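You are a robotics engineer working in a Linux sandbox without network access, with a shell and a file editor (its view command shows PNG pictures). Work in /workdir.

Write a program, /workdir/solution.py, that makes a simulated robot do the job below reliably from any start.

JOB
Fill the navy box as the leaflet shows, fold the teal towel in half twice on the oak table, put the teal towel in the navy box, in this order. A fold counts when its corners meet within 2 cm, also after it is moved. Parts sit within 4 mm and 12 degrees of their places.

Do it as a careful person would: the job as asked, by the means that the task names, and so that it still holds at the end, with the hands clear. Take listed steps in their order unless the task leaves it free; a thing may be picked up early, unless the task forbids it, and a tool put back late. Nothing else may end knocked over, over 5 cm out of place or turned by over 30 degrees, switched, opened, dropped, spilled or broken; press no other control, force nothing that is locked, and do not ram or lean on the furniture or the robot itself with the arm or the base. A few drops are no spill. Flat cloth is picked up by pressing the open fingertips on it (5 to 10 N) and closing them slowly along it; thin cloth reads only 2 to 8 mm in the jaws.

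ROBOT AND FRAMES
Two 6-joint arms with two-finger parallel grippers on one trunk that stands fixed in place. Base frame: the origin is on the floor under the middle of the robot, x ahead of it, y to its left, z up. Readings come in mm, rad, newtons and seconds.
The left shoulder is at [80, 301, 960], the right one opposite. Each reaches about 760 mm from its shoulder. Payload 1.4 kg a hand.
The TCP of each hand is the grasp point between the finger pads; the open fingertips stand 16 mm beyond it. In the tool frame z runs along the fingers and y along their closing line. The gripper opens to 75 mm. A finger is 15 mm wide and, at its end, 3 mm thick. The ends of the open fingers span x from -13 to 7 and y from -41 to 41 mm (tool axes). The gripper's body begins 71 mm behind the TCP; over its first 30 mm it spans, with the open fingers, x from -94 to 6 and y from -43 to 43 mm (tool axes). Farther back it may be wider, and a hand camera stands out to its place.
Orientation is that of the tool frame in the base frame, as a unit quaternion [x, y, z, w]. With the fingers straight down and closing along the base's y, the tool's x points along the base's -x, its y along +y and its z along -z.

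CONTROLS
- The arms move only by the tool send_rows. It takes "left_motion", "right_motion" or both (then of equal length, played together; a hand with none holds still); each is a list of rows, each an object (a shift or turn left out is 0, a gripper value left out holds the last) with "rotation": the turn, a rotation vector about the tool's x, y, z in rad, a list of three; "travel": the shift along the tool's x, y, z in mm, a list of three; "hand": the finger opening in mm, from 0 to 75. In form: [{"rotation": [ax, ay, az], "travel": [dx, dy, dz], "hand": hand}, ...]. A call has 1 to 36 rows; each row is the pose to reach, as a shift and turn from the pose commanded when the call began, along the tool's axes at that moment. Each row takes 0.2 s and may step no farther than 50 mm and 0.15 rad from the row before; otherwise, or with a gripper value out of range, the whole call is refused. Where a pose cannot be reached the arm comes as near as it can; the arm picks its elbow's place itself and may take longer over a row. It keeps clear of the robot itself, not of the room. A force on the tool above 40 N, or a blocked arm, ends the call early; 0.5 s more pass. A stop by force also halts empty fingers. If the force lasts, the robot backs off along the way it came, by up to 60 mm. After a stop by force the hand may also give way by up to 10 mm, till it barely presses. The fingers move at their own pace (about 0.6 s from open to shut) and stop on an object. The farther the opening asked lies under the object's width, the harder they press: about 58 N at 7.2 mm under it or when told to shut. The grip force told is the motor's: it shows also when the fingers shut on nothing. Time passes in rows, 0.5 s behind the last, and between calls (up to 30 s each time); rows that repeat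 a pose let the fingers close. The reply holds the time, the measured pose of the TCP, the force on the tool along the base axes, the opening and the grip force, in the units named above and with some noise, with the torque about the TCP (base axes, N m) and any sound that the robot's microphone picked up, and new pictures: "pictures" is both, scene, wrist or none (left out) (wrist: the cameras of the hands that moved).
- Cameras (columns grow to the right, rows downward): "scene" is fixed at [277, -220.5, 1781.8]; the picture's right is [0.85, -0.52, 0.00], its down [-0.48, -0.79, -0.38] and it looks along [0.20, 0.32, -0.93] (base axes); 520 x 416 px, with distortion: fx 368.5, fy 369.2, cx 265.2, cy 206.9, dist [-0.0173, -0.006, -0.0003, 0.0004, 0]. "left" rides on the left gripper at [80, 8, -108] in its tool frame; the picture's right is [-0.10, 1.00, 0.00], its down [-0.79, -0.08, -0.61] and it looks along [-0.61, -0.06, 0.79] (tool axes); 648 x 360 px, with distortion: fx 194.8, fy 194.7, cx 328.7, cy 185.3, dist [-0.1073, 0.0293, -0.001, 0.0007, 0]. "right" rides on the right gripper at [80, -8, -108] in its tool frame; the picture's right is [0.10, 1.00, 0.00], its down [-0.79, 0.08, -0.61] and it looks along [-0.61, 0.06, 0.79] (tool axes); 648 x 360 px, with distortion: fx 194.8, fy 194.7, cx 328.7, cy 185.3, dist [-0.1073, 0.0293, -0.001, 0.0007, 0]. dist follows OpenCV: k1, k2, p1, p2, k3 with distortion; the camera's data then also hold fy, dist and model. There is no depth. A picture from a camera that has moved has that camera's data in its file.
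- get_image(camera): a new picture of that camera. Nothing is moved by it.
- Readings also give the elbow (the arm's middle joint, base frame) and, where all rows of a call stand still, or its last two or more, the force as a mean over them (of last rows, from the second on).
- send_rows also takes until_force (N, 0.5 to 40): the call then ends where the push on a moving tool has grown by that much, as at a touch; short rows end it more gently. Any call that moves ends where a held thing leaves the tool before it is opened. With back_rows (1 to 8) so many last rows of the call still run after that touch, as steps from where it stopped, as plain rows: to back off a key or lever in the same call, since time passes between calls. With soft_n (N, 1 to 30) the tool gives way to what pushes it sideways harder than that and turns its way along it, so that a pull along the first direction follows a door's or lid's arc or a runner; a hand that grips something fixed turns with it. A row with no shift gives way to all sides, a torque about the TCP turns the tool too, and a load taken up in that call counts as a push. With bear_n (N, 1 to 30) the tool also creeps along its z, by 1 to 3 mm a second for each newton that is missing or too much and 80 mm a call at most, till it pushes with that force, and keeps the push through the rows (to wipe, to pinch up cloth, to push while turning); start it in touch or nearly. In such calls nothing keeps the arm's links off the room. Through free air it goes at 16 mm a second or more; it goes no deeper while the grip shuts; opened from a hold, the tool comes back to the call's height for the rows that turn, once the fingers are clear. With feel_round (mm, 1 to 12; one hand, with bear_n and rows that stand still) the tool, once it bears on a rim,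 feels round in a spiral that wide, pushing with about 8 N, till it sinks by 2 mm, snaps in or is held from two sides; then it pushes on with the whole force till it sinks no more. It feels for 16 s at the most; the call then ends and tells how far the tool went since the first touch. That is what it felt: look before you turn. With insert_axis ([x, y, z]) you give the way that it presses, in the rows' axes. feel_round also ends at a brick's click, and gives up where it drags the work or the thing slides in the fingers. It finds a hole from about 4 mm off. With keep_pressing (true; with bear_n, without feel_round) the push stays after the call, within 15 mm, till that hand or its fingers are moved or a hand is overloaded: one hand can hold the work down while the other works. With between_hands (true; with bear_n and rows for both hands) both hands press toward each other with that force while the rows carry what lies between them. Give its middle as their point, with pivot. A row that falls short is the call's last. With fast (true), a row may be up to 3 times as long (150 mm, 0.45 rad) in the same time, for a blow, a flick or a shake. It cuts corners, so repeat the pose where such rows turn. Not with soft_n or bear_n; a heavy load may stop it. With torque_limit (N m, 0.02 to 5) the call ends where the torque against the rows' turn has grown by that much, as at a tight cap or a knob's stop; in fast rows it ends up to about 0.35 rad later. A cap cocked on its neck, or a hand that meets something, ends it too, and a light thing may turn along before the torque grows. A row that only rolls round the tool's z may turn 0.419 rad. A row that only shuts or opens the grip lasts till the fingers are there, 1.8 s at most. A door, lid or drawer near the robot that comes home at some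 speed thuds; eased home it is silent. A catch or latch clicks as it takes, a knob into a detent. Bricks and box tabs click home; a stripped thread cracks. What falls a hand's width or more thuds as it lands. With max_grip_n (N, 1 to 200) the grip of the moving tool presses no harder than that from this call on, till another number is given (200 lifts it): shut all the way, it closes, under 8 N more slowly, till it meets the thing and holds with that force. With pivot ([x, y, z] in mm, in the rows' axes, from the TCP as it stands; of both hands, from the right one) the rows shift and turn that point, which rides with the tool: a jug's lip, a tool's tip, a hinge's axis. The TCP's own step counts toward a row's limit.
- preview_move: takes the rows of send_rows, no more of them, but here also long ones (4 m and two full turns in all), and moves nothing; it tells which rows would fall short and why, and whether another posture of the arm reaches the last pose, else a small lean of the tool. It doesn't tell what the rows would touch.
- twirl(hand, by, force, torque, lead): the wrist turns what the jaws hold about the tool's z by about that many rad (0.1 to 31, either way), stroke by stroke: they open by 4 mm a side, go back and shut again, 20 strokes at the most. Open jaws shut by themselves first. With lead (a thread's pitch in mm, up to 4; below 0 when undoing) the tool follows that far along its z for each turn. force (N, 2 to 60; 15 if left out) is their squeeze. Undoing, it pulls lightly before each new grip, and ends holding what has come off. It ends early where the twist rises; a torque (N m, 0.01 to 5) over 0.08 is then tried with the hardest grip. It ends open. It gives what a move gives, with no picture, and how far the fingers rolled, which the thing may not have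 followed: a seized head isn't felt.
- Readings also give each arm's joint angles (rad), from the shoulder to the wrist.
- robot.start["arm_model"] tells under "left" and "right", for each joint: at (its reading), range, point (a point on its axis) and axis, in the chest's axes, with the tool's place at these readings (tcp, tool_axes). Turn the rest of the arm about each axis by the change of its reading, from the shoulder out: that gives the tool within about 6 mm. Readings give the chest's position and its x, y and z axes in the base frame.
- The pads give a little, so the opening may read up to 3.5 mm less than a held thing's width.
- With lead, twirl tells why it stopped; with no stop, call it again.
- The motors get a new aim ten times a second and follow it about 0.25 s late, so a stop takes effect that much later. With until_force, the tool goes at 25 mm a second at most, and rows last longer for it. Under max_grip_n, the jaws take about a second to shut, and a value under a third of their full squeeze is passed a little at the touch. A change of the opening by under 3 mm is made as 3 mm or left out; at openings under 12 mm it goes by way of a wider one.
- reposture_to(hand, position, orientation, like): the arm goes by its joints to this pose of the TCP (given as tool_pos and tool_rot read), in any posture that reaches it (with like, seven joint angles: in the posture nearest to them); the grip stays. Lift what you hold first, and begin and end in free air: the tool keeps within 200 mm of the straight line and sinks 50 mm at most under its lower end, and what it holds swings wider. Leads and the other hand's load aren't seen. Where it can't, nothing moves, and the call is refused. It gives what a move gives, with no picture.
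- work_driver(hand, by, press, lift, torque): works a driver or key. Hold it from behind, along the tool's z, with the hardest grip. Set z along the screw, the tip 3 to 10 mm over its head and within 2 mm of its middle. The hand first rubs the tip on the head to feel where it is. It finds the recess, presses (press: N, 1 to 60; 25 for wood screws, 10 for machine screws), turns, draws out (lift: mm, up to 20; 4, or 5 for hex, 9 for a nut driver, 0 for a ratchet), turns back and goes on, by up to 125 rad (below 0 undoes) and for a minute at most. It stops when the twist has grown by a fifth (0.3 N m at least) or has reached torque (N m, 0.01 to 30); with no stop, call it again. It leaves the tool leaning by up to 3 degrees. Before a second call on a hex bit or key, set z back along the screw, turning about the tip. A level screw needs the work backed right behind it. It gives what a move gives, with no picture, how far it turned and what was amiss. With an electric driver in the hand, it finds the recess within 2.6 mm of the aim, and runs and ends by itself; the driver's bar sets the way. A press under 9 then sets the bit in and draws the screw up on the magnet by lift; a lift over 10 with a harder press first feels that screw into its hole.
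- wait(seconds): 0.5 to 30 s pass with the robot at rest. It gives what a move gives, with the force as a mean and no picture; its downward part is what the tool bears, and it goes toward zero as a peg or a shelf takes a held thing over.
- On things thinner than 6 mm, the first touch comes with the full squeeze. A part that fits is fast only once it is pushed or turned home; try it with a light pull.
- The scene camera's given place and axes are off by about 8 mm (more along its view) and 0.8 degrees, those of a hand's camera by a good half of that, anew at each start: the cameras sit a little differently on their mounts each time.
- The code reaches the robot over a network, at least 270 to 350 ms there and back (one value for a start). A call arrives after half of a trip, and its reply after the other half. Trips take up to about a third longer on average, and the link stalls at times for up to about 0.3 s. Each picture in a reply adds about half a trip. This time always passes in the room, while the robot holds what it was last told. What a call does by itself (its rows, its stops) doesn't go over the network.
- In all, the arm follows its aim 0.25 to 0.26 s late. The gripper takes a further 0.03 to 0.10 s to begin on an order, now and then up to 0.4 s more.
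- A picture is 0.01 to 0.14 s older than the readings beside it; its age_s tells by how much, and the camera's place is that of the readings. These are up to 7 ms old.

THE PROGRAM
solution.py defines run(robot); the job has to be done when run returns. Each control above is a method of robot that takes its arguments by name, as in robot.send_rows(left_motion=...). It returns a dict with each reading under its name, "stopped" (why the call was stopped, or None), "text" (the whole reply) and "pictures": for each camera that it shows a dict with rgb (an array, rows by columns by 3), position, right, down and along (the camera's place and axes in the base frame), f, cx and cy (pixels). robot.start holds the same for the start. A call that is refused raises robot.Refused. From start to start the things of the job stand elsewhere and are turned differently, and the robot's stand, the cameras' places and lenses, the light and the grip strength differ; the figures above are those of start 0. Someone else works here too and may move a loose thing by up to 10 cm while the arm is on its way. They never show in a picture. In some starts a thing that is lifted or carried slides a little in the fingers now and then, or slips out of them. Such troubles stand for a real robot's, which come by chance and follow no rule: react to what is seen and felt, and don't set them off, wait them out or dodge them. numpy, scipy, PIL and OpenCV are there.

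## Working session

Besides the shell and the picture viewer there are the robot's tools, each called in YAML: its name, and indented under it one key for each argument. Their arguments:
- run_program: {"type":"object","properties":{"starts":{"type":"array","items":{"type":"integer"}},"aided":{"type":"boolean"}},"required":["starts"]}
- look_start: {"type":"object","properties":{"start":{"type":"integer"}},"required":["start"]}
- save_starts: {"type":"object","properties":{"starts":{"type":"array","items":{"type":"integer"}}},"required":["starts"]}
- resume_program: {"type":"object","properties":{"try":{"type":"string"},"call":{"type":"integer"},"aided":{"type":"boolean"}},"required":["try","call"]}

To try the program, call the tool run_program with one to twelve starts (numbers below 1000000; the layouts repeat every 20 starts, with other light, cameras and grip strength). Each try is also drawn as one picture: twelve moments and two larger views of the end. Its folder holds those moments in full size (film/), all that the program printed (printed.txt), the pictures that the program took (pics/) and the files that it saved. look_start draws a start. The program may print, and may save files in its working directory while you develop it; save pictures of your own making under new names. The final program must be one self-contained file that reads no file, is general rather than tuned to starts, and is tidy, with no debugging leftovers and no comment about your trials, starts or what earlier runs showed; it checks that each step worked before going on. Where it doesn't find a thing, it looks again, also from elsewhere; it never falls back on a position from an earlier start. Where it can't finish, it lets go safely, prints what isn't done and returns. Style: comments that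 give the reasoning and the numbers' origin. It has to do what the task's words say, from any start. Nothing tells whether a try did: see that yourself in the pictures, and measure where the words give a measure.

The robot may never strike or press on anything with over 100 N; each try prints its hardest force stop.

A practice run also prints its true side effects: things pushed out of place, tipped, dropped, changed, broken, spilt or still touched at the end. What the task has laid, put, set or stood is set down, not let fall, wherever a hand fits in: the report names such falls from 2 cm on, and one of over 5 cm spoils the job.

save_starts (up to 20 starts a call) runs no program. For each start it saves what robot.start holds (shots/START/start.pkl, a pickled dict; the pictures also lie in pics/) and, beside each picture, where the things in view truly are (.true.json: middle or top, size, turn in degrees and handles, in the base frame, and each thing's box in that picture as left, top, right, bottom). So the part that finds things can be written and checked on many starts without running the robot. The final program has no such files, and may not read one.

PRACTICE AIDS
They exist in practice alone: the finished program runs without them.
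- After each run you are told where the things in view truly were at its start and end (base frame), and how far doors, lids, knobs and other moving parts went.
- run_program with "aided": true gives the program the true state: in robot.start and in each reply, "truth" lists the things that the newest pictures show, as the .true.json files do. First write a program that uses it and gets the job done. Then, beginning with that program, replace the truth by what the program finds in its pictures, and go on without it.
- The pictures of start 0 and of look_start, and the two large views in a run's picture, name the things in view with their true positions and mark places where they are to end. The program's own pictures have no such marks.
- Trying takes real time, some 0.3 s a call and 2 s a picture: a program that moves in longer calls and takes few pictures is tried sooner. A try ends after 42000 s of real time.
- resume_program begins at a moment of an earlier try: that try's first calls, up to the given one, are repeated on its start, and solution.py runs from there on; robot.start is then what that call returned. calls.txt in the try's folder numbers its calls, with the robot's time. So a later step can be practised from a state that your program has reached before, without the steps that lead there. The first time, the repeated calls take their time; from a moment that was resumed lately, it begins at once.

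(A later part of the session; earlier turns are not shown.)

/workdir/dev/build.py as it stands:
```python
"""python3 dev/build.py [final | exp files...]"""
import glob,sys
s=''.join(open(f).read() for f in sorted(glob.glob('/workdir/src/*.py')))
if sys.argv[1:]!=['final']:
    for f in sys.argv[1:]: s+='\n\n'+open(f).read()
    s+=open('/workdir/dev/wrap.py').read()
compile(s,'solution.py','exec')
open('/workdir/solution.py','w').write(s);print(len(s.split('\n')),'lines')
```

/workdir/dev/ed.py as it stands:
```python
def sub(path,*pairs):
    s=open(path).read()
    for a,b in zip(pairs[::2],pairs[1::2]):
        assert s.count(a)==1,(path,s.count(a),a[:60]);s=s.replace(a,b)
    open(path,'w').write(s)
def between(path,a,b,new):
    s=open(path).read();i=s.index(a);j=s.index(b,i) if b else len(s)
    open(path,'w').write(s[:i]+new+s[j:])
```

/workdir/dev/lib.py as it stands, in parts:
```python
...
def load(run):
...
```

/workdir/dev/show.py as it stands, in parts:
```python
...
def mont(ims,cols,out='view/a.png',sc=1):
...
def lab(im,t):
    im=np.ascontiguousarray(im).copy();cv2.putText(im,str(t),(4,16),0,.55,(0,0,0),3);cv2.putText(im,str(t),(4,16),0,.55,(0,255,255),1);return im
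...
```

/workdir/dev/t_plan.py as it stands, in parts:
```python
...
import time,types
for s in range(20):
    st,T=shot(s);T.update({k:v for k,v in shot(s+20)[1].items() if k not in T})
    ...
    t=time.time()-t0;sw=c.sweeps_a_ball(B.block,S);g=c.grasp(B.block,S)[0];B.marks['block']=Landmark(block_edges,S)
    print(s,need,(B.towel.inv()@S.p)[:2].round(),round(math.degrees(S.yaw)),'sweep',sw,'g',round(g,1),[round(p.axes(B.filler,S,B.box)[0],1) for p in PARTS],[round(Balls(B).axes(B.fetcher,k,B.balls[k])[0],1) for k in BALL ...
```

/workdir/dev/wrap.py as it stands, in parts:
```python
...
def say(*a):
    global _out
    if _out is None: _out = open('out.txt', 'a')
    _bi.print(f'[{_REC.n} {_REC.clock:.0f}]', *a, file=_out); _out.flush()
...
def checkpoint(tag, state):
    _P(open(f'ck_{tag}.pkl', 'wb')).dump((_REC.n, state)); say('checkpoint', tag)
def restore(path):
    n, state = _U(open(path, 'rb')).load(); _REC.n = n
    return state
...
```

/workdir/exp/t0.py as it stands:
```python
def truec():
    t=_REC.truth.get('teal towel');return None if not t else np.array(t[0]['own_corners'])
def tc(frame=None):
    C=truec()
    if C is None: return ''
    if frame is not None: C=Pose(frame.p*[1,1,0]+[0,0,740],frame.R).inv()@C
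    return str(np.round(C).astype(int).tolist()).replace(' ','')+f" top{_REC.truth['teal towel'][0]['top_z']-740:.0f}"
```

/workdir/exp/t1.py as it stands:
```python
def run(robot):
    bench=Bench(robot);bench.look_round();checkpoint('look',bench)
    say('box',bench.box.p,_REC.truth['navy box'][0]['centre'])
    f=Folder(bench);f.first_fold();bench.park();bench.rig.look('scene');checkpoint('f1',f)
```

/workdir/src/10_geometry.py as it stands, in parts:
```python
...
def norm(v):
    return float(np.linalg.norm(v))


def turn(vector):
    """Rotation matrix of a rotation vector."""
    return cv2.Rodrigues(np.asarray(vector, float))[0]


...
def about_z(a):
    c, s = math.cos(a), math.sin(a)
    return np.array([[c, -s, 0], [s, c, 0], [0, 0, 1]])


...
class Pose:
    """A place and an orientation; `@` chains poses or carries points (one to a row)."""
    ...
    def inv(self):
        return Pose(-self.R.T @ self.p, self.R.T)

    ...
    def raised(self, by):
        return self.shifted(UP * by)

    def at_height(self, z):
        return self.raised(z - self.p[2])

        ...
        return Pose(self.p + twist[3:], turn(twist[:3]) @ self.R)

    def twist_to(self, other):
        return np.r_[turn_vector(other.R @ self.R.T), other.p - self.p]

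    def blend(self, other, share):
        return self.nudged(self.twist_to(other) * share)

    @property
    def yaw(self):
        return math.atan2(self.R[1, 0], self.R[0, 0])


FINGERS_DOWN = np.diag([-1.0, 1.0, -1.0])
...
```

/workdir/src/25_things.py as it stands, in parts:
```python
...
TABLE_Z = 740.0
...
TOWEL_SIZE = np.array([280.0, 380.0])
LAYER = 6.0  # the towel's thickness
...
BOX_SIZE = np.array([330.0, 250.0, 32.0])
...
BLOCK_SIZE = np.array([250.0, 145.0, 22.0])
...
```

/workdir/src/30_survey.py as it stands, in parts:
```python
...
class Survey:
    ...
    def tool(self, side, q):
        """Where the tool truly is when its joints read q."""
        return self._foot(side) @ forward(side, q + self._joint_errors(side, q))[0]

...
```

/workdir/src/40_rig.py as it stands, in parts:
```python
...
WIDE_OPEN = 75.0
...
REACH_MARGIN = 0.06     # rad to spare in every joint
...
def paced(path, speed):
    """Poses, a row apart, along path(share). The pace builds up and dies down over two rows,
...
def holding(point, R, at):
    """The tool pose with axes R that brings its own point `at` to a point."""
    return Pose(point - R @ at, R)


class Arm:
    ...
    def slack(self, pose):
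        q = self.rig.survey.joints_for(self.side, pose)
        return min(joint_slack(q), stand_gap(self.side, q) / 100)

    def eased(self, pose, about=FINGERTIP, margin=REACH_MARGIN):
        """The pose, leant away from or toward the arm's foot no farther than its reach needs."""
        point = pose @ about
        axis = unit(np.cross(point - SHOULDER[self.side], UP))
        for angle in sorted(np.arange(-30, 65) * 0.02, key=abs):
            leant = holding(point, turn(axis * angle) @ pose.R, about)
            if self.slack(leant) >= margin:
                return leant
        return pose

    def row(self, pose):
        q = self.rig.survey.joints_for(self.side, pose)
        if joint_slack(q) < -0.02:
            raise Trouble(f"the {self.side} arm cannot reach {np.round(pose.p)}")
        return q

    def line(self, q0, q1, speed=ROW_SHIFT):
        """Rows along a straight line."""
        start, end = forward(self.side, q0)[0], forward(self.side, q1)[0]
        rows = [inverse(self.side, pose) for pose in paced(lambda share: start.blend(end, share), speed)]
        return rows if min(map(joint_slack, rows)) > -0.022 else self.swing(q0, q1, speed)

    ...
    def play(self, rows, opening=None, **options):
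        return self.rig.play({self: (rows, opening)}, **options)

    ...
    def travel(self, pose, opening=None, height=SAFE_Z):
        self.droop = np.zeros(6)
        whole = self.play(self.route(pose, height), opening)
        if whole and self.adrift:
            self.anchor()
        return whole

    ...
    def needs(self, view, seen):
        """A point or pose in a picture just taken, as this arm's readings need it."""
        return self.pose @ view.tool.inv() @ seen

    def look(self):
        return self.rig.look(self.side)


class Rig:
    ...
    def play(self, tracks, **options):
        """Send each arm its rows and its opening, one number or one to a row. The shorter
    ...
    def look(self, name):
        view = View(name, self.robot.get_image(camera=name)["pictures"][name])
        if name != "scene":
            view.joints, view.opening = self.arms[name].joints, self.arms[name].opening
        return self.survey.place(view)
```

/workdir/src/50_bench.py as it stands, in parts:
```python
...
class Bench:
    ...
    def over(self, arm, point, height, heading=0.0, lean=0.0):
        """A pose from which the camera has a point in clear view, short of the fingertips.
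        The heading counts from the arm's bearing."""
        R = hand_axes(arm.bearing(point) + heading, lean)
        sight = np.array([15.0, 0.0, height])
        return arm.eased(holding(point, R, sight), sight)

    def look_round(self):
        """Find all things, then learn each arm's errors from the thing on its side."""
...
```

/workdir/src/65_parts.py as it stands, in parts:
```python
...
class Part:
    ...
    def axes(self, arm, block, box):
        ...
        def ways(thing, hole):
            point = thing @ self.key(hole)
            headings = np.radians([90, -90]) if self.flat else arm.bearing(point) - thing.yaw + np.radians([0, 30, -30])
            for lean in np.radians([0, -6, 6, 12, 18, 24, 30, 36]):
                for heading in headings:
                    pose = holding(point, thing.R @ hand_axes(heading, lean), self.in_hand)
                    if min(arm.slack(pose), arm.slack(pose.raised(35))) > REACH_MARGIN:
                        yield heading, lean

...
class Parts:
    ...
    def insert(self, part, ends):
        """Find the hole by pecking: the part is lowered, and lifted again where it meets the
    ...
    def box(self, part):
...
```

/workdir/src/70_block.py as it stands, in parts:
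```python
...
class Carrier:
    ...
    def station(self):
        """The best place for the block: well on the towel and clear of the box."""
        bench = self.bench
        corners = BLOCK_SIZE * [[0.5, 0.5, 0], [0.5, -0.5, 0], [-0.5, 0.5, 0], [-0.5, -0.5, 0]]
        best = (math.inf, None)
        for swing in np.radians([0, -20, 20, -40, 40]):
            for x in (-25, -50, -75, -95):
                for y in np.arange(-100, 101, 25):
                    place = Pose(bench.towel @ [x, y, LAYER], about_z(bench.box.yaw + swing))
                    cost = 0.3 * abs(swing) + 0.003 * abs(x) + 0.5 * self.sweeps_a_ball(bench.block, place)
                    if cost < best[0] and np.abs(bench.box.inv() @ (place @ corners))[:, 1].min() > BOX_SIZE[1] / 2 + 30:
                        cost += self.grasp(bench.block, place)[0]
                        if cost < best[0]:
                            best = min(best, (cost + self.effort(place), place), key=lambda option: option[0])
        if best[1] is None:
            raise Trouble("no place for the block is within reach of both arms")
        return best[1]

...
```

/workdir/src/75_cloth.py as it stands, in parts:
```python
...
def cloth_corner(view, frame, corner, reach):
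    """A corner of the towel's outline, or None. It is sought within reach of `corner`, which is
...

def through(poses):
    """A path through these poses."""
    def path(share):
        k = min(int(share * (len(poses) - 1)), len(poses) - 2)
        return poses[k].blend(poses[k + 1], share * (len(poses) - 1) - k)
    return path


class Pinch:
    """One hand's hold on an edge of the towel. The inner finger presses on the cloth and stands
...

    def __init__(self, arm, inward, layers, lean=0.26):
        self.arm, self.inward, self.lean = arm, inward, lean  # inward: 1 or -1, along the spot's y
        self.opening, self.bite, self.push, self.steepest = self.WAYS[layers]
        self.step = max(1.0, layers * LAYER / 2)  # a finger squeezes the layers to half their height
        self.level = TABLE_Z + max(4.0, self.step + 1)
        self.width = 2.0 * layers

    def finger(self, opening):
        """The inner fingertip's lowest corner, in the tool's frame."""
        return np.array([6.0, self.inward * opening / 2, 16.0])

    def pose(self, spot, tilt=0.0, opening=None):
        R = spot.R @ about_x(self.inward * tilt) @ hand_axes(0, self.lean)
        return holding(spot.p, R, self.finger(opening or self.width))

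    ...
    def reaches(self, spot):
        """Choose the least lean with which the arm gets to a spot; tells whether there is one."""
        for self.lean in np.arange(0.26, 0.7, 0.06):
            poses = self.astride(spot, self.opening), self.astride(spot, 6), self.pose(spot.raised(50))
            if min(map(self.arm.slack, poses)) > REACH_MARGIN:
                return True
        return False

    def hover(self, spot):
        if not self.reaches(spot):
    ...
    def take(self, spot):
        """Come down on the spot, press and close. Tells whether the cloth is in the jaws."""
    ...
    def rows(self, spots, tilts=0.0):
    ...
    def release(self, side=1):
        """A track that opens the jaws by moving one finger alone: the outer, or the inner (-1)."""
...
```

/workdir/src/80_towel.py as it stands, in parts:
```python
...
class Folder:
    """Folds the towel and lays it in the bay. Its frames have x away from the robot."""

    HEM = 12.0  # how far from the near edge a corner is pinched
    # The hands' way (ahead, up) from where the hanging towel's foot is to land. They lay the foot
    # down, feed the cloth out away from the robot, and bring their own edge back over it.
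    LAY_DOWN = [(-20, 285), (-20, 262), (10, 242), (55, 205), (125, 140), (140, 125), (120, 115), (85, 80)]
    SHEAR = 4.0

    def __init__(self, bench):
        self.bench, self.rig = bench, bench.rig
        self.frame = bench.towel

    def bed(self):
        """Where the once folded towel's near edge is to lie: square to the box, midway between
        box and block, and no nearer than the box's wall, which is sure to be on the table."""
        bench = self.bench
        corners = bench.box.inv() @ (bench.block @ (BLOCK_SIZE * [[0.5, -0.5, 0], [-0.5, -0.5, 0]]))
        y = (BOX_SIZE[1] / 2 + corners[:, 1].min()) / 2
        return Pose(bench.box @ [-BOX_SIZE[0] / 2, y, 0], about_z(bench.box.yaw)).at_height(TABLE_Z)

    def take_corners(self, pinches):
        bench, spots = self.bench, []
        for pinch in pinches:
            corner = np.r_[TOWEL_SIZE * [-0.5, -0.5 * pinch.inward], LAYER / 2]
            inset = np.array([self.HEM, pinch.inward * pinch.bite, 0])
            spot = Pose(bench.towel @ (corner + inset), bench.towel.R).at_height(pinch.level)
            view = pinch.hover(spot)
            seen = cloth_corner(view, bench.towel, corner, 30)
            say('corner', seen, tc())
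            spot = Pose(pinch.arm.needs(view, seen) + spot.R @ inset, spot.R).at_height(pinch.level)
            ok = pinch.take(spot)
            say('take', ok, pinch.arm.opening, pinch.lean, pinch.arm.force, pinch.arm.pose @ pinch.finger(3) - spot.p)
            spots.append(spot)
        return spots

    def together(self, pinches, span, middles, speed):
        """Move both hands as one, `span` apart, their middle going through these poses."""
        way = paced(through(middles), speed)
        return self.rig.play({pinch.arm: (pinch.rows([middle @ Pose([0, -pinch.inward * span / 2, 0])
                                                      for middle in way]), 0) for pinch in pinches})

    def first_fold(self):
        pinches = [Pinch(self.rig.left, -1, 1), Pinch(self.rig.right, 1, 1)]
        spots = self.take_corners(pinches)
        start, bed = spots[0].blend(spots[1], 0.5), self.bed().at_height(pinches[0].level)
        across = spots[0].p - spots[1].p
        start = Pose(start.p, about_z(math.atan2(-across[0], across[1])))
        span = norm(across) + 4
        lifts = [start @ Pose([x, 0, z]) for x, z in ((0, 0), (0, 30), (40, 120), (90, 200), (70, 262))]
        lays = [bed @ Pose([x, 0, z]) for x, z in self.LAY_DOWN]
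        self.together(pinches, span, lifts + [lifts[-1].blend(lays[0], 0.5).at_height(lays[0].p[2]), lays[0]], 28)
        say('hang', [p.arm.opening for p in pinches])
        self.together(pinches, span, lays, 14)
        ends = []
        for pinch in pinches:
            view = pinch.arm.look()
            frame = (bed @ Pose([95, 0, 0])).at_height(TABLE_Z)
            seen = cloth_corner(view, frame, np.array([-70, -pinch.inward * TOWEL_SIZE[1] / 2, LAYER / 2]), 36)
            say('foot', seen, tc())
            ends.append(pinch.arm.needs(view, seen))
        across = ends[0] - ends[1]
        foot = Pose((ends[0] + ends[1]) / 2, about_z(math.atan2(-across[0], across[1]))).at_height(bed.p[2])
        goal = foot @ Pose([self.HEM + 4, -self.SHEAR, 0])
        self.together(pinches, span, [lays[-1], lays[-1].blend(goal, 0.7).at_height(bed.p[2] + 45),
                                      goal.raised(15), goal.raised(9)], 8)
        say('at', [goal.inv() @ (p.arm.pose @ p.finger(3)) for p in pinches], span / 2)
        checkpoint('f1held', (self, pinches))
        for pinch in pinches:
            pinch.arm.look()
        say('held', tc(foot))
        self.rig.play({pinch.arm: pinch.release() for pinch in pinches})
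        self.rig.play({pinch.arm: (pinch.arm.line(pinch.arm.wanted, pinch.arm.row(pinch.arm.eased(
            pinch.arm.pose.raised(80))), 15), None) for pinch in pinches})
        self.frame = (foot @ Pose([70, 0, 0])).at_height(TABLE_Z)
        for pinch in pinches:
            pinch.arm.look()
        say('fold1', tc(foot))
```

```bash
cd /workdir && python3 - <<'E'
import sys;sys.path.insert(0,'dev')
from ed import *
sub('src/70_block.py','for x in (-25, -50, -75, -95):','for x in (0, -25, 25, -50, -75, -95):','0.003 * abs(x)','0.003 * abs(x + 25)')
sub('src/65_parts.py','[0, -6, 6, 12, 18, 24, 30, 36]','[0, -6, 6, -12, 12, -18, 18, 24, 30, 36]')
sub('src/75_cloth.py','''        return np.array([6.0, self.inward * opening / 2, 16.0])''','''        return np.array([6.0 if self.lean > 0.05 else -4.0, self.inward * opening / 2, 16.0])''',
'''        """Choose the least lean with which the arm gets to a spot; tells whether there is one."""
        for self.lean in np.arange(0.26, 0.7, 0.06):''','''        """Choose a lean with which the arm gets to a spot; tells whether there is one."""
        for self.lean in sorted(np.arange(-0.6, 0.7, 0.05), key=lambda lean: abs(lean - 0.2)):''',
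'''    def __init__(self, arm, inward, layers, lean=0.26):
        self.arm, self.inward, self.lean = arm, inward, lean  # inward: 1 or -1, along the spot's y''','''    def __init__(self, arm, inward, layers):
        self.arm, self.inward, self.lean = arm, inward, 0.0  # inward: 1 or -1, along the spot's y''')
between('src/80_towel.py','    HEM = ',None,'''    HEM = 12.0  # how far from the near edge a corner is pinched
    # The hands' way (ahead, up) from where the hanging towel's foot is to land. They lay the foot
    # down, feed the cloth out away from the robot, and bring their own edge back over it.
    LAY_DOWN = [(-20, 285), (-20, 262), (10, 242), (55, 205), (125, 140), (140, 125), (120, 115)]
    SHEAR = 4.0
    STRETCH = 12.0

    def __init__(self, bench):
        self.bench, self.rig = bench, bench.rig
        self.frame = bench.towel

    def bed(self):
        """Where the once folded towel's near edge is to lie: square to the box, midway between
        box and block, and no nearer than the box's wall, which is sure to be on the table."""
        bench = self.bench
        corners = bench.box.inv() @ (bench.block @ (BLOCK_SIZE * [[0.5, -0.5, 0], [-0.5, -0.5, 0]]))
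        x, y, _ = bench.box @ [-BOX_SIZE[0] / 2, (BOX_SIZE[1] / 2 + corners[:, 1].min()) / 2, 0]
        return Pose([max(x, 285), y + 10, TABLE_Z], about_z(bench.box.yaw))

    def take_corners(self, pinches):
        bench = self.bench
        for pinch in pinches:
            corner = np.r_[TOWEL_SIZE * [-0.5, -0.5 * pinch.inward], LAYER / 2]
            inset = np.array([self.HEM, pinch.inward * pinch.bite, 0])
            spot = Pose(bench.towel @ (corner + inset), bench.towel.R).at_height(pinch.level)
            view = pinch.hover(spot)
            seen = cloth_corner(view, bench.towel, corner, 30)
            say('corner', seen, tc())
            spot = Pose(pinch.arm.needs(view, seen) + spot.R @ inset, spot.R).at_height(pinch.level)
            ok = pinch.take(spot)
            say('take', ok, pinch.arm.opening, round(pinch.lean, 2), pinch.arm.force, pinch.tip - spot.p)

    def together(self, pinches, span, middles, speed):
        """Move both hands as one, `span` apart, their middle going through these poses."""
        way = paced(through(middles), speed)
        return self.rig.play({pinch.arm: (pinch.rows([middle @ Pose([0, -pinch.inward * span / 2, 0])
                                                      for middle in way]), 0) for pinch in pinches})

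    def first_fold(self):
        pinches = [Pinch(self.rig.left, -1, 1), Pinch(self.rig.right, 1, 1)]
        self.take_corners(pinches)
        bed = self.bed().at_height(pinches[0].level)
        start = between(*(pinch.tip for pinch in pinches)).at_height(bed.p[2])
        span = norm(pinches[0].tip - pinches[1].tip)
        self.together(pinches, span, [start, start.raised(30)], 15)
        span += self.STRETCH
        lifts = [start @ Pose([x, 0, z]) for x, z in ((0, 30), (40, 120), (90, 200), (70, 262))]
        lays = [bed @ Pose([x, 0, z]) for x, z in self.LAY_DOWN]
        self.together(pinches, span, lifts + [lifts[-1].blend(lays[0], 0.5).at_height(lays[0].p[2]), lays[0]], 28)
        say('hang', [p.arm.opening for p in pinches], span, norm(pinches[0].tip - pinches[1].tip), [p.arm.force for p in pinches])
        frame, ends = (bed @ Pose([90, -10, 0])).at_height(TABLE_Z), {}
        for x, z in ((85, 80), (62, 70), (40, 55)):
            lays.append(bed @ Pose([x, 0, z]))
            self.together(pinches, span, lays, 14)
            lays = lays[-1:]
            for pinch in pinches:
                view = pinch.arm.look()
                seen = cloth_corner(view, frame, np.array([-70, -pinch.inward * TOWEL_SIZE[1] / 2, LAYER / 2]), 36)
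                if seen is not None:
                    ends[pinch.arm.side] = pinch.arm.needs(view, seen)
                say('foot', None if seen is None else bed.inv() @ seen)
            if len(ends) == 2:
                break
        say('true', tc(bed))
        foot = between(ends["left"], ends["right"]).at_height(bed.p[2])
        goal = foot @ Pose([self.HEM, -self.SHEAR, 0])
        self.together(pinches, span, [lays[-1], lays[-1].blend(goal, 0.7).at_height(bed.p[2] + 45),
                                      goal.raised(15), goal.raised(9)], 8)
        say('at', [goal.inv() @ p.tip for p in pinches], span / 2)
        checkpoint('f1held', (self, pinches))
        pinches[0].arm.look()
        say('held', tc(foot))
        self.rig.play({pinch.arm: pinch.release() for pinch in pinches})
        self.rig.play({pinch.arm: (pinch.arm.line(pinch.arm.wanted, pinch.arm.row(pinch.arm.eased(
            pinch.arm.pose.raised(80))), 15), None) for pinch in pinches})
        self.frame = (foot @ Pose([70, 0, 0])).at_height(TABLE_Z)
        for pinch in pinches:
            pinch.arm.look()
        say('fold1', tc(foot))
''')
sub('src/75_cloth.py','''def through(poses):''','''def between(left, right):
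    """The level pose midway between two points, with its y toward the left one."""
    return Pose((left + right) / 2, about_z(math.atan2(right[0] - left[0], left[1] - right[1])))


def through(poses):''','''    def pose(self, spot, tilt''','''    @property
    def tip(self):
        return self.arm.pose @ self.finger(self.width)

    def pose(self, spot, tilt''')
sub('exp/t0.py',"return None if not t else np.array(t[0]['own_corners'])","return None if not t else np.array(t[0]['own_corners'])+OFF")
open('exp/t0.py','a').write('''OFF=np.zeros(3)
def setoff(bench):
    """truth -> survey frame, from box and block"""
    global OFF
    OFF=np.mean([bench.marks[k].pose.p-_REC.truth[n][0]['centre'] for k,n in(('box','navy box'),('block','wooden stock block')) if n in _REC.truth],0)*[1,1,0];bench.OFF=OFF
def resume(path,robot):
    global OFF
    s=restore('/workdir/runs/'+path+'.pkl');f=s[0] if isinstance(s,tuple) else s;b=getattr(f,'bench',f);b.rig.robot=robot;OFF=getattr(b,'OFF',OFF)
    return s
''')
sub('exp/t1.py',"    say('box',bench.box.p,_REC.truth['navy box'][0]['centre'])\n","","bench.look_round();","bench.look_round();setoff(bench);")
E
sed -i 's/\[round(p.axes/[round(float(p.axes/; s/B.box)\[0\],1)/B.box)[0]),1)/; s/\[round(Balls(B).axes(B.fetcher,k,B.balls\[k\])\[0\],1)/[round(float(Balls(B).axes(B.fetcher,k,B.balls[k])[0]),1)/; s/\[round(Balls(B).axes(B.filler,k,B.box@BALL_CUPS\[k\]+UP\*11.5)\[0\],1)/[round(float(Balls(B).axes(B.filler,k,B.box@BALL_CUPS[k]+UP*11.5)[0]),1)/; s/for s in range(20)/for s in [int(a) for a in sys.argv[1:]] or range(20)/' dev/t_plan.py; python3 dev/t_plan.py 2 4 15 19; python3 dev/build.py exp/t0.py exp/t1.py
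```

```text
2 True [ -25. -100.] 20 sweep False g 0.0 [0.1, 0.0, 0.0, 0.0, 0.0, 0.0] [0.0, 0.4, 0.0] [0.0, 0.0, 0.0] 3.4s
4 True [-25. -75.] 20 sweep False g 0.0 [0.2, 0.0, 0.0, 0.0, 0.0, 0.0] [0.1, 0.2, 0.0] [0.0, 0.0, 0.0] 2.5s
15 True [ -75. -100.] 20 sweep False g 0.0 [0.1, 0.0, 0.0, 0.0, 0.0, 0.1] [0.0, 0.3, 0.1] [0.0, 0.0, 0.0] 3.9s
19 True [ -25. -100.] 20 sweep False g 0.0 [0.0, 0.0, 0.0, 0.0, 0.0, 0.1] [0.1, 0.0, 0.6] [0.0, 0.0, 0.0] 4.0s
2077 lines
```

run_program:
  starts: [3,4,7,13]
  aided: true

```text
start 3: the program ran to its end; ended at 119 s after 56 calls; force stops 0; side effects: none; picture: runs/034_start3/film.png
truly, at the start (base frame, mm): white gift ball middle [634.0, 341.0, 761.0], turned -126.0 degrees; yellow gift ball middle [635.0, 433.0, 761.0], turned 81.0 degrees; pink gift ball middle [538.0, 486.0, 761.0], turned 173.0 degrees; orange golf tee middle [349.0, 337.0, 781.0], turned -92.0 degrees; orange golf tee middle [384.0, 337.0, 781.0], turned -92.0 degrees; orange golf tee middle [420.0, 335.0, 781.0], turned -92.0 degrees; orange golf tee middle [456.0, 334.0, 781.0], turned -92.0 degrees; silver pitch repairer middle [504.0, 331.0, 782.0], turned -92.0 degrees; red ball marker middle [554.0, 329.0, 766.0], turned -92.0 degrees; teal towel middle [476.0, 81.0, 743.0], its own corners [[322.0, 271.0, 743.0], [342.0, -109.0, 743.0], [620.0, -105.0, 743.0], [601.0, 275.0, 745.0]], 100% lying open; oak table top [640.0, 50.0, 740.0], turned -90.0 degrees; navy box top [561.0, -285.0, 746.0], turned -90.0 degrees; wooden stock block middle [457.0, 370.0, 751.0], turned -92.0 degrees; navy box middle [500.0, -285.0, 757.0], turned -90.0 degrees
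truly, at the end (base frame, mm): white gift ball middle [634.0, 341.0, 761.0], turned -126.0 degrees; yellow gift ball middle [635.0, 433.0, 761.0], turned 81.0 degrees; pink gift ball middle [538.0, 486.0, 761.0], turned 173.0 degrees; orange golf tee middle [349.0, 337.0, 781.0], turned -92.0 degrees; orange golf tee middle [384.0, 337.0, 781.0], turned -92.0 degrees; orange golf tee middle [420.0, 335.0, 781.0], turned -92.0 degrees; orange golf tee middle [456.0, 334.0, 781.0], turned -92.0 degrees; silver pitch repairer middle [504.0, 331.0, 782.0], turned -92.0 degrees; red ball marker middle [554.0, 329.0, 766.0], turned -92.0 degrees; teal towel middle [437.0, 69.0, 746.0], its own corners [[371.0, 244.0, 750.0], [378.0, -117.0, 749.0], [374.0, -120.0, 743.0], [371.0, 261.0, 743.0]], 53% lying open; oak table top [640.0, 50.0, 740.0], turned -90.0 degrees; navy box top [561.0, -285.0, 746.0], turned -90.0 degrees; wooden stock block middle [457.0, 370.0, 751.0], turned -92.0 degrees; navy box middle [500.0, -285.0, 757.0], turned -90.0 degrees

start 4: the program ran to its end; ended at 110 s after 53 calls; force stops 0; side effects: giftset towel is still touched; picture: runs/034_start4/film.png
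truly, at the start (base frame, mm): white gift ball middle [363.0, 558.0, 761.0], turned 81.0 degrees; yellow gift ball middle [232.0, 397.0, 761.0], turned -93.0 degrees; pink gift ball middle [465.0, 548.0, 761.0], turned 68.0 degrees; orange golf tee middle [297.0, 391.0, 781.0], turned -98.0 degrees; orange golf tee middle [332.0, 387.0, 781.0], turned -98.0 degrees; orange golf tee middle [368.0, 383.0, 781.0], turned -98.0 degrees; orange golf tee middle [403.0, 378.0, 781.0], turned -98.0 degrees; silver pitch repairer middle [451.0, 370.0, 782.0], turned -98.0 degrees; red ball marker middle [500.0, 364.0, 766.0], turned -98.0 degrees; teal towel middle [363.0, 115.0, 743.0], its own corners [[207.0, 303.0, 743.0], [231.0, -76.0, 743.0], [510.0, -69.0, 743.0], [485.0, 311.0, 745.0]], 100% lying open; oak table top [540.0, 100.0, 740.0], turned -90.0 degrees; navy box top [461.0, -235.0, 746.0], turned -90.0 degrees; wooden stock block middle [407.0, 414.0, 751.0], turned -98.0 degrees; navy box middle [400.0, -235.0, 757.0], turned -90.0 degrees; leaflet middle [702.0, 101.0, 873.0], turned -86.0 degrees
truly, at the end (base frame, mm): white gift ball middle [363.0, 558.0, 761.0], turned 81.0 degrees; yellow gift ball middle [232.0, 397.0, 761.0], turned -93.0 degrees; pink gift ball middle [465.0, 548.0, 761.0], turned 68.0 degrees; orange golf tee middle [297.0, 391.0, 781.0], turned -98.0 degrees; orange golf tee middle [332.0, 387.0, 781.0], turned -98.0 degrees; orange golf tee middle [368.0, 383.0, 781.0], turned -98.0 degrees; orange golf tee middle [403.0, 378.0, 781.0], turned -98.0 degrees; silver pitch repairer middle [451.0, 370.0, 782.0], turned -98.0 degrees; red ball marker middle [500.0, 364.0, 766.0], turned -98.0 degrees; teal towel middle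 [399.0, 117.0, 757.0], its own corners [[313.0, 277.0, 794.0], [314.0, -37.0, 795.0], [377.0, -75.0, 743.0], [361.0, 305.0, 743.0]], 55% lying open; oak table top [540.0, 100.0, 740.0], turned -90.0 degrees; navy box top [461.0, -235.0, 746.0], turned -90.0 degrees; wooden stock block middle [407.0, 414.0, 751.0], turned -98.0 degrees; navy box middle [400.0, -235.0, 757.0], turned -90.0 degrees; leaflet middle [702.0, 101.0, 873.0], turned -86.0 degrees
, line 2074, in run
    try: _real_run(_REC)
         ~~~~~~~~~^^^^^^
  File "solution.py", line 2024, in run
    f=Folder(bench);f.first_fold();bench.park();bench.rig.look('scene');checkpoint('f1',f)
                    ~~~~~~~~~~~~^^
  File "solution.py", line 1965, in first_fold
    foot = between(ends["left"], ends["right"]).at_height(bed.p[2])
                   ~~~~^^^^^^^^
KeyError: 'left'

start 7: the program ran to its end; ended at 59 s after 27 calls; force stops 0; side effects: none; picture: runs/034_start7/film.png
truly, at the start (base frame, mm): white gift ball middle [679.0, 74.0, 761.0], turned -90.0 degrees; yellow gift ball middle [656.0, -32.0, 761.0], turned 56.0 degrees; pink gift ball middle [439.0, 84.0, 761.0], turned -15.0 degrees; orange golf tee middle [280.0, -72.0, 781.0], turned -88.0 degrees; orange golf tee middle [315.0, -70.0, 781.0], turned -88.0 degrees; orange golf tee middle [351.0, -68.0, 781.0], turned -88.0 degrees; orange golf tee middle [387.0, -67.0, 781.0], turned -88.0 degrees; silver pitch repairer middle [435.0, -65.0, 782.0], turned -88.0 degrees; red ball marker middle [485.0, -63.0, 766.0], turned -88.0 degrees; teal towel middle [435.0, -338.0, 743.0], its own corners [[302.0, -132.0, 743.0], [282.0, -512.0, 743.0], [559.0, -538.0, 743.0], [580.0, -158.0, 745.0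]], 100% lying open; oak table top [590.0, -350.0, 740.0], turned -90.0 degrees; navy box top [511.0, -685.0, 746.0], turned -90.0 degrees; wooden stock block middle [384.0, -30.0, 751.0], turned -88.0 degrees
truly, at the end (base frame, mm): white gift ball middle [679.0, 74.0, 761.0], turned -90.0 degrees; yellow gift ball middle [656.0, -32.0, 761.0], turned 56.0 degrees; pink gift ball middle [439.0, 84.0, 761.0], turned -15.0 degrees; orange golf tee middle [280.0, -72.0, 781.0], turned -88.0 degrees; silver pitch repairer middle [435.0, -65.0, 782.0], turned -88.0 degrees; red ball marker middle [485.0, -63.0, 766.0], turned -88.0 degrees; teal towel middle [435.0, -338.0, 743.0], its own corners [[302.0, -132.0, 743.0], [282.0, -512.0, 743.0], [559.0, -538.0, 743.0], [580.0, -158.0, 745.0]], 100% lying open; oak table top [590.0, -350.0, 740.0], turned -90.0 degrees; navy box top [511.0, -685.0, 746.0], turned -90.0 degrees; wooden stock block middle [384.0, -30.0, 751.0], turned -88.0 degrees; navy box middle [450.0, -685.0, 757.0], turned -90.0 degrees
ight), opening)
                      ~~~~~~~~~~^^^^^^^^^^^^^^
  File "solution.py", line 936, in route
    return rows[1:] + self.swing(rows[-1], self.row(pose))
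                                           ~~~~~~~~^^^^^^
  File "solution.py", line 904, in row
    raise Trouble(f"the {self.side} arm cannot reach {np.round(pose.p)}")
<run_path>.Trouble: the left arm cannot reach [ 335. -319.  815.]

start 13: the program ran to its end; ended at 128 s after 63 calls; force stops 0; side effects: none; picture: runs/034_start13/film.png
truly, at the start (base frame, mm): white gift ball middle [630.0, 428.0, 761.0], turned -135.0 degrees; yellow gift ball middle [341.0, 489.0, 761.0], turned 105.0 degrees; pink gift ball middle [379.0, 405.0, 773.0], turned -93.0 degrees; orange golf tee middle [344.0, 337.0, 781.0], turned -93.0 degrees; orange golf tee middle [379.0, 336.0, 781.0], turned -93.0 degrees; orange golf tee middle [415.0, 334.0, 781.0], turned -93.0 degrees; orange golf tee middle [451.0, 332.0, 781.0], turned -93.0 degrees; silver pitch repairer middle [499.0, 329.0, 782.0], turned -93.0 degrees; red ball marker middle [549.0, 326.0, 766.0], turned -93.0 degrees; teal towel middle [563.0, 71.0, 743.0], its own corners [[404.0, 256.0, 743.0], [435.0, -123.0, 743.0], [713.0, -110.0, 743.0], [682.0, 269.0, 745.0]], 100% lying open; oak table top [640.0, 50.0, 740.0], turned -90.0 degrees; navy box top [561.0, -285.0, 746.0], turned -90.0 degrees; navy box middle [500.0, -285.0, 757.0], turned -90.0 degrees; wooden stock block middle [452.0, 369.0, 751.0], turned -93.0 degrees
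truly, at the end (base frame, mm): white gift ball middle [630.0, 428.0, 761.0], turned -135.0 degrees; yellow gift ball middle [341.0, 489.0, 761.0], turned 105.0 degrees; pink gift ball middle [379.0, 405.0, 773.0], turned -93.0 degrees; orange golf tee middle [344.0, 337.0, 781.0], turned -93.0 degrees; orange golf tee middle [379.0, 336.0, 781.0], turned -93.0 degrees; orange golf tee middle [415.0, 334.0, 781.0], turned -93.0 degrees; orange golf tee middle [451.0, 332.0, 781.0], turned -93.0 degrees; silver pitch repairer middle [499.0, 329.0, 782.0], turned -93.0 degrees; red ball marker middle [549.0, 326.0, 766.0], turned -93.0 degrees; teal towel middle [440.0, 67.0, 748.0], its own corners [[362.0, 242.0, 746.0], [414.0, -107.0, 748.0], [403.0, -127.0, 743.0], [372.0, 252.0, 743.0]], 49% lying open; oak table top [640.0, 50.0, 740.0], turned -90.0 degrees; navy box top [561.0, -285.0, 746.0], turned -90.0 degrees; wooden stock block middle [452.0, 369.0, 751.0], turned -93.0 degrees; navy box middle [500.0, -285.0, 757.0], turned -90.0 degrees
```

```bash
cd /workdir && for d in runs/034*; do echo $d; grep -v "^ \|Traceback\|checkpoint" $d/out.txt | sed 's/array//g;s/  */ /g' | cut -c1-150; done
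```

```text
runs/034_start13
[32 72] corner [404.53 248.35 743. ] [[405,250,743],[436,-129,743],[714,-116,743],[683,263,745]] top6
[37 82] take True 3.8 0.2 [-0.97 1.11 5.87] [ 2.86 3.39 -1.72]
[39 87] corner [ 429.66 -120.51 743. ] [[414,221,744],[433,-122,743],[712,-116,743],[683,263,745]] top17
[44 97] take True 4.5 0.2 [-1.19 -1.9 5.85] [ 6.42 -0.51 2.16]
[46 103] hang [3.8, 3.8] 313.8824690173812 309.7582788412688 [([ 0.9, -0.7, -0.4]), ([0.8, 1. , 0.9])]
[48 108] foot [ 36.18 176.6 -1. ]
[49 108] foot None
[51 111] foot [ 37.14 175.32 -1. ]
[52 111] foot None
[54 114] foot [ 35.83 175.52 -1. ]
[55 114] foot [ 66.65 -200.42 -1. ]
[55 114] true [[31,160,59],[34,-155,58],[67,-200,3],[35,178,3]] top73
[56 117] at [([ -0.8 , 155.84, 9.28]), ([ 4.21, -151.58, 12.68])] 156.9412345086906
[57 117] held [[3,155,14],[9,-158,15],[0,-187,3],[0,191,3]] top28
[61 122] fold1 [[-11,181,6],[14,-171,8],[1,-190,3],[0,190,3]] top36
[63 127] real 262
runs/034_start3
[32 70] corner [310.68 276. 743. ] [[313,276,743],[333,-104,743],[611,-100,743],[592,280,745]] top6
[36 80] take True 3.9 0.2 [-1.4 1.68 6.35] [3.6 4.7 1.49]
[38 84] corner [328.6 -93.16 743. ] [[320,249,744],[330,-97,743],[609,-100,743],[591,281,745]] top17
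[43 94] take True 4.7 0.2 [-0.66 -1.96 5.01] [5.65 0.09 2.47]
[45 100] hang [3.9, 4.3] 314.3159048748153 310.16334462364676 [([ 2. , -0.1, 0.4]), ([2.4, 1.2, 1.1])]
[47 105] foot [ 33.87 182.43 -1. ]
[48 105] foot [ 39.14 -194.8 -1. ]
[48 105] true [[76,158,83],[75,-160,82],[40,-197,3],[32,183,3]] top97
[49 109] at [([ -0.15, 155.03, 9.53]), ([ 1.59, -154.91, 9.26])] 157.15795243740766
[50 109] held [[4,154,12],[5,-164,12],[0,-191,3],[0,189,3]] top26
[54 114] fold1 [[-1,173,10],[4,-188,9],[-1,-191,3],[0,190,3]] top22
[56 119] real 234
runs/034_start4
[32 71] corner [206.15 306.28 743. ] [[213,310,743],[237,-69,743],[516,-62,743],[491,318,745]] top6
[35 78] take True 3.9 -0.4 [0.71 0.45 3.34] [-4.86 1.72 3.71]
[37 83] corner [230.8 -60.12 743. ] [[208,278,744],[235,-64,743],[514,-58,743],[481,322,745]] top18
[42 93] take True 3.9 -0.3 [ 0.35 -1.39 4.23] [-2.29 -1.84 1.81]
[44 98] hang [3.9, 3.9] 311.02186818175323 309.8583711754777 [([ 0.5, -0.4, 1.5]), ([2.6, 1.6, 1.1])]
[46 104] foot None
[47 104] foot None
[49 106] foot None
[50 106] foot None
[52 109] foot None
[53 109] foot None
[53 109] true [[33,158,54],[36,-156,55],[99,-194,3],[81,186,3]] top70
KeyError: 'left'

[53 109] real 203
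runs/034_start7
<run_path>.Trouble: the left arm cannot reach [ 335. -319. 815.]

[27 59] real 56
```

```bash
cd /workdir && cat > dev/x.py <<'E'
from lib import *
ims=[]
for r,ns in(('034_start3',(50,53,54)),('034_start13',(57,60,61))):
    for n,name,kw,x in load(r):
        if n in ns:
            for h,p in x['pictures'].items(): ims.append(lab(cv2.resize(p['rgb'][30:210,(150 if h=='left' else 240):(410 if h=='left' else 500),::-1],None,fx=1.6,fy=1.6,interpolation=cv2.INTER_CUBIC),f'{r[-2:]} {n}{h[0]}'))
mont(ims,3)
E
python3 dev/x.py
```

```text
(no output)
```

View /workdir/view/a.png

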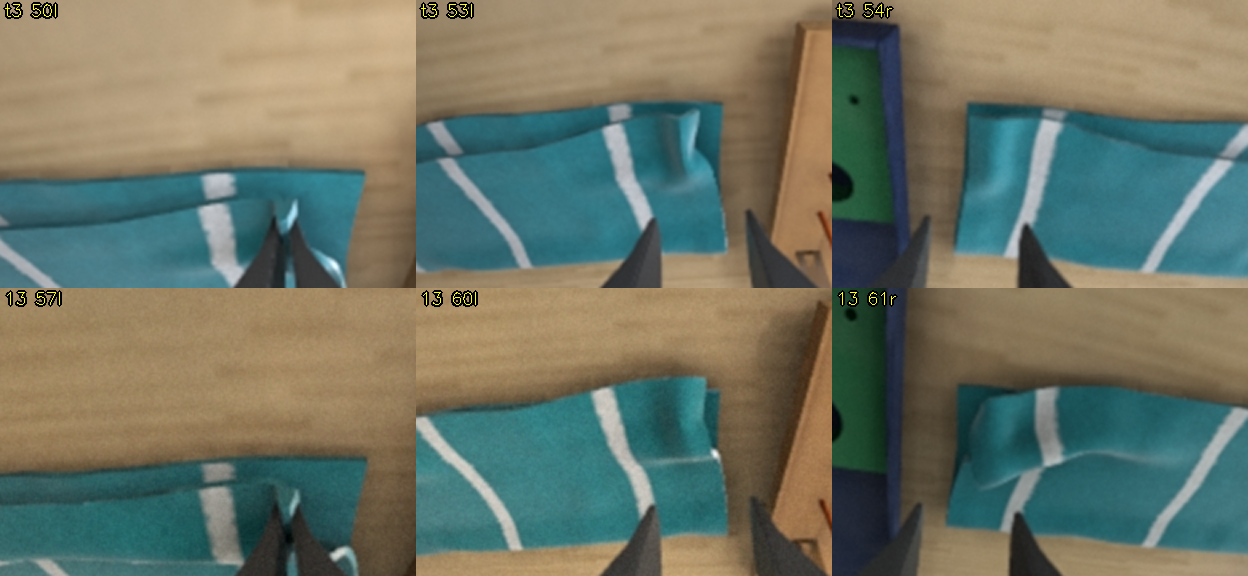

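```bash
cd /workdir && cat > exp/p.py <<'E'
def run(robot):
    f,pinches=resume('034_start3/ck_f1held',robot);rig=f.rig
    foot=between(*(p.tip for p in pinches))@Pose([-12,4,0])
    def up(h,sp): rig.play({p.arm:(p.arm.line(p.arm.wanted,p.arm.row(rig.survey.tool(p.arm.side,p.arm.wanted).raised(h)),sp),None) for p in pinches})
    up(14,7)
    rig.play({p.arm:([p.release()[0][-1]]*3,48) for p in pinches})
    up(60,15)
    for p in pinches: p.arm.look()
    say(tc(foot))
E
python3 dev/build.py exp/t0.py exp/p.py
```

```text
2083 lines
```

resume_program:
  try: "034_start3"
  call: 49
  aided: true

```text
start 3: the program ran to its end; ended at 115 s after 5 calls; force stops 0; side effects: none; picture: runs/035_start3/film.png
truly, at the start (base frame, mm): white gift ball middle [634.0, 341.0, 761.0], turned -126.0 degrees; yellow gift ball middle [635.0, 433.0, 761.0], turned 81.0 degrees; pink gift ball middle [538.0, 486.0, 761.0], turned 173.0 degrees; orange golf tee middle [349.0, 337.0, 781.0], turned -92.0 degrees; orange golf tee middle [384.0, 337.0, 781.0], turned -92.0 degrees; orange golf tee middle [420.0, 335.0, 781.0], turned -92.0 degrees; orange golf tee middle [456.0, 334.0, 781.0], turned -92.0 degrees; silver pitch repairer middle [504.0, 331.0, 782.0], turned -92.0 degrees; red ball marker middle [554.0, 329.0, 766.0], turned -92.0 degrees; teal towel middle [476.0, 81.0, 743.0], its own corners [[322.0, 271.0, 743.0], [342.0, -109.0, 743.0], [620.0, -105.0, 743.0], [601.0, 275.0, 745.0]], 100% lying open; oak table top [640.0, 50.0, 740.0], turned -90.0 degrees; navy box top [561.0, -285.0, 746.0], turned -90.0 degrees; wooden stock block middle [457.0, 370.0, 751.0], turned -92.0 degrees; navy box middle [500.0, -285.0, 757.0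], turned -90.0 degrees
truly, at the end (base frame, mm): white gift ball middle [634.0, 341.0, 761.0], turned -126.0 degrees; yellow gift ball middle [635.0, 433.0, 761.0], turned 81.0 degrees; pink gift ball middle [538.0, 486.0, 761.0], turned 173.0 degrees; orange golf tee middle [349.0, 337.0, 781.0], turned -92.0 degrees; orange golf tee middle [384.0, 337.0, 781.0], turned -92.0 degrees; orange golf tee middle [420.0, 335.0, 781.0], turned -92.0 degrees; orange golf tee middle [456.0, 334.0, 781.0], turned -92.0 degrees; silver pitch repairer middle [504.0, 331.0, 782.0], turned -92.0 degrees; red ball marker middle [554.0, 329.0, 766.0], turned -92.0 degrees; teal towel middle [438.0, 69.0, 746.0], its own corners [[365.0, 247.0, 749.0], [378.0, -115.0, 749.0], [375.0, -120.0, 743.0], [371.0, 260.0, 743.0]], 53% lying open; oak table top [640.0, 50.0, 740.0], turned -90.0 degrees; navy box top [561.0, -285.0, 746.0], turned -90.0 degrees; wooden stock block middle [457.0, 370.0, 751.0], turned -92.0 degrees; navy box middle [500.0, -285.0, 757.0], turned -90.0 degrees
```

```bash
cd /workdir && cat runs/035*/out.txt
```

```text
[54 114] [[-6,177,9],[2,-186,9],[-1,-191,3],[0,189,3]] top20
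[54 114] real 18
```

```bash
cd /workdir && python3 - <<'E'
import sys;sys.path.insert(0,'dev')
from ed import *
between('src/80_towel.py','    # The hands\' way','    SHEAR','')
between('src/80_towel.py','    def first_fold',"        say('at'",'''    def foot(self, pinches, guess, reach):
        """The frame of the hanging towel's lower edge, as it lies on the table. Each hand's camera
        sights the corner on its side; for one that it misses, the guess stands."""
        frame, ends = (guess @ Pose([70, 0, 0])).at_height(TABLE_Z), []
        for pinch in pinches:
            view, corner = pinch.arm.look(), np.array([-70, -pinch.inward * TOWEL_SIZE[1] / 2, LAYER / 2])
            seen = cloth_corner(view, frame, corner, reach)
            ends.append(frame @ corner if seen is None else pinch.arm.needs(view, seen))
            say('foot', None if seen is None else guess.inv() @ seen)
        say('true', tc(guess))
        return between(*ends).at_height(guess.p[2])

    def first_fold(self):
        pinches = [Pinch(self.rig.left, -1, 1), Pinch(self.rig.right, 1, 1)]
        self.take_corners(pinches)
        bed = self.bed().at_height(pinches[0].level)
        start = between(*(pinch.tip for pinch in pinches)).at_height(bed.p[2])
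        span = norm(pinches[0].tip - pinches[1].tip)
        self.together(pinches, span, [start, start.raised(30)], 15)
        span += self.STRETCH

        def way(frame, *points):
            return [frame @ Pose([x, 0, z]) for x, z in points]

        self.together(pinches, span, way(start, (0, 30), (40, 120), (90, 200), (80, 262), (50, 305))
                      + way(bed, (-20, 305)), 28)
        self.rig.robot.wait(seconds=1.5)
        self.rig.look('scene')
        say('hang', [p.arm.opening for p in pinches], round(span), round(norm(pinches[0].tip - pinches[1].tip)), tc(bed))
        last = way(bed, (-20, 305), (-20, 268), (10, 242), (55, 205))
        self.together(pinches, span, last, 14)
        foot = self.foot(pinches, bed @ Pose([30, -10, 0]), 45)
        last = last[-1:] + way(foot, (90, 140), (108, 125), (88, 115), (52, 85))
        self.together(pinches, span, last, 14)
        foot = self.foot(pinches, foot, 20)
        goal = foot @ Pose([self.HEM, -self.SHEAR, 0])
        self.together(pinches, span, last[-1:] + way(goal, (12, 50), (0, 18), (0, 9)), 8)
''')
E
cat > dev/g.sh <<'E'
for d in runs/$1*; do echo $d; grep -v "^  \|Traceback\|checkpoint\|real\|^$" $d/out.txt | grep -v "${2:-zzzz}" | sed 's/array//g;s/  */ /g' | cut -c1-160; done
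E
python3 dev/build.py exp/t0.py exp/t1.py; grep -n "cloth = self.towel" -B3 -A3 src/50_bench.py
```

```text
2081 lines
133-            raise Trouble(f"the {arm.side} hand's camera cannot make out the {name}")
134-        found, side = [], np.sign(point[1] - self.towel.p[1])
135-        for x, y, heading in ((-60, 60, 0.0), (-50, 20, 0.3), (-80, 40, -0.3), (-30, 0, 0.0)):
136:            cloth = self.towel @ [x, y * side, 0]
137-            arm.travel(self.over(arm, cloth, 75, heading, 0.0), WIDE_OPEN, TABLE_Z + 75)
138-            view = arm.look()
139-            found += self.survey.sight_fingers(view)
```

```bash
cd /workdir && python3 - <<'E'
import sys;sys.path.insert(0,'dev')
from ed import *
sub('src/50_bench.py','''        for x, y, heading in ((-60, 60, 0.0), (-50, 20, 0.3), (-80, 40, -0.3), (-30, 0, 0.0)):
            cloth = self.towel @ [x, y * side, 0]
            arm.travel(self.over(arm, cloth, 75, heading, 0.0), WIDE_OPEN, TABLE_Z + 75)
''','''        for x, y, heading in ((-60, 60, 0.0), (-50, 20, 0.3), (-80, 40, -0.3), (-30, 0, 0.0),
                              (0, 100, 0.0), (-20, 110, 0.3), (10, 80, -0.3)):
            pose = self.over(arm, self.towel @ [x, y * side, 0], 75, heading, 0.0)
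            if arm.slack(pose) < REACH_MARGIN:
                continue
            arm.travel(pose, WIDE_OPEN, TABLE_Z + 75)
''')
sub('src/40_rig.py','''        for angle in sorted(np.arange(-30, 65) * 0.02, key=abs):
            leant = holding(point, turn(axis * angle) @ pose.R, about)
            if self.slack(leant) >= margin:
                return leant
        return pose
''','''        tried = []
        for angle in sorted(np.arange(-30, 65) * 0.02, key=abs):
            leant = holding(point, turn(axis * angle) @ pose.R, about)
            tried.append((self.slack(leant), leant))
            if tried[-1][0] >= margin:
                break
        return max(tried, key=lambda option: option[0])[1]
''')
E
python3 dev/build.py exp/t0.py exp/t1.py
```

```text
2086 lines
```

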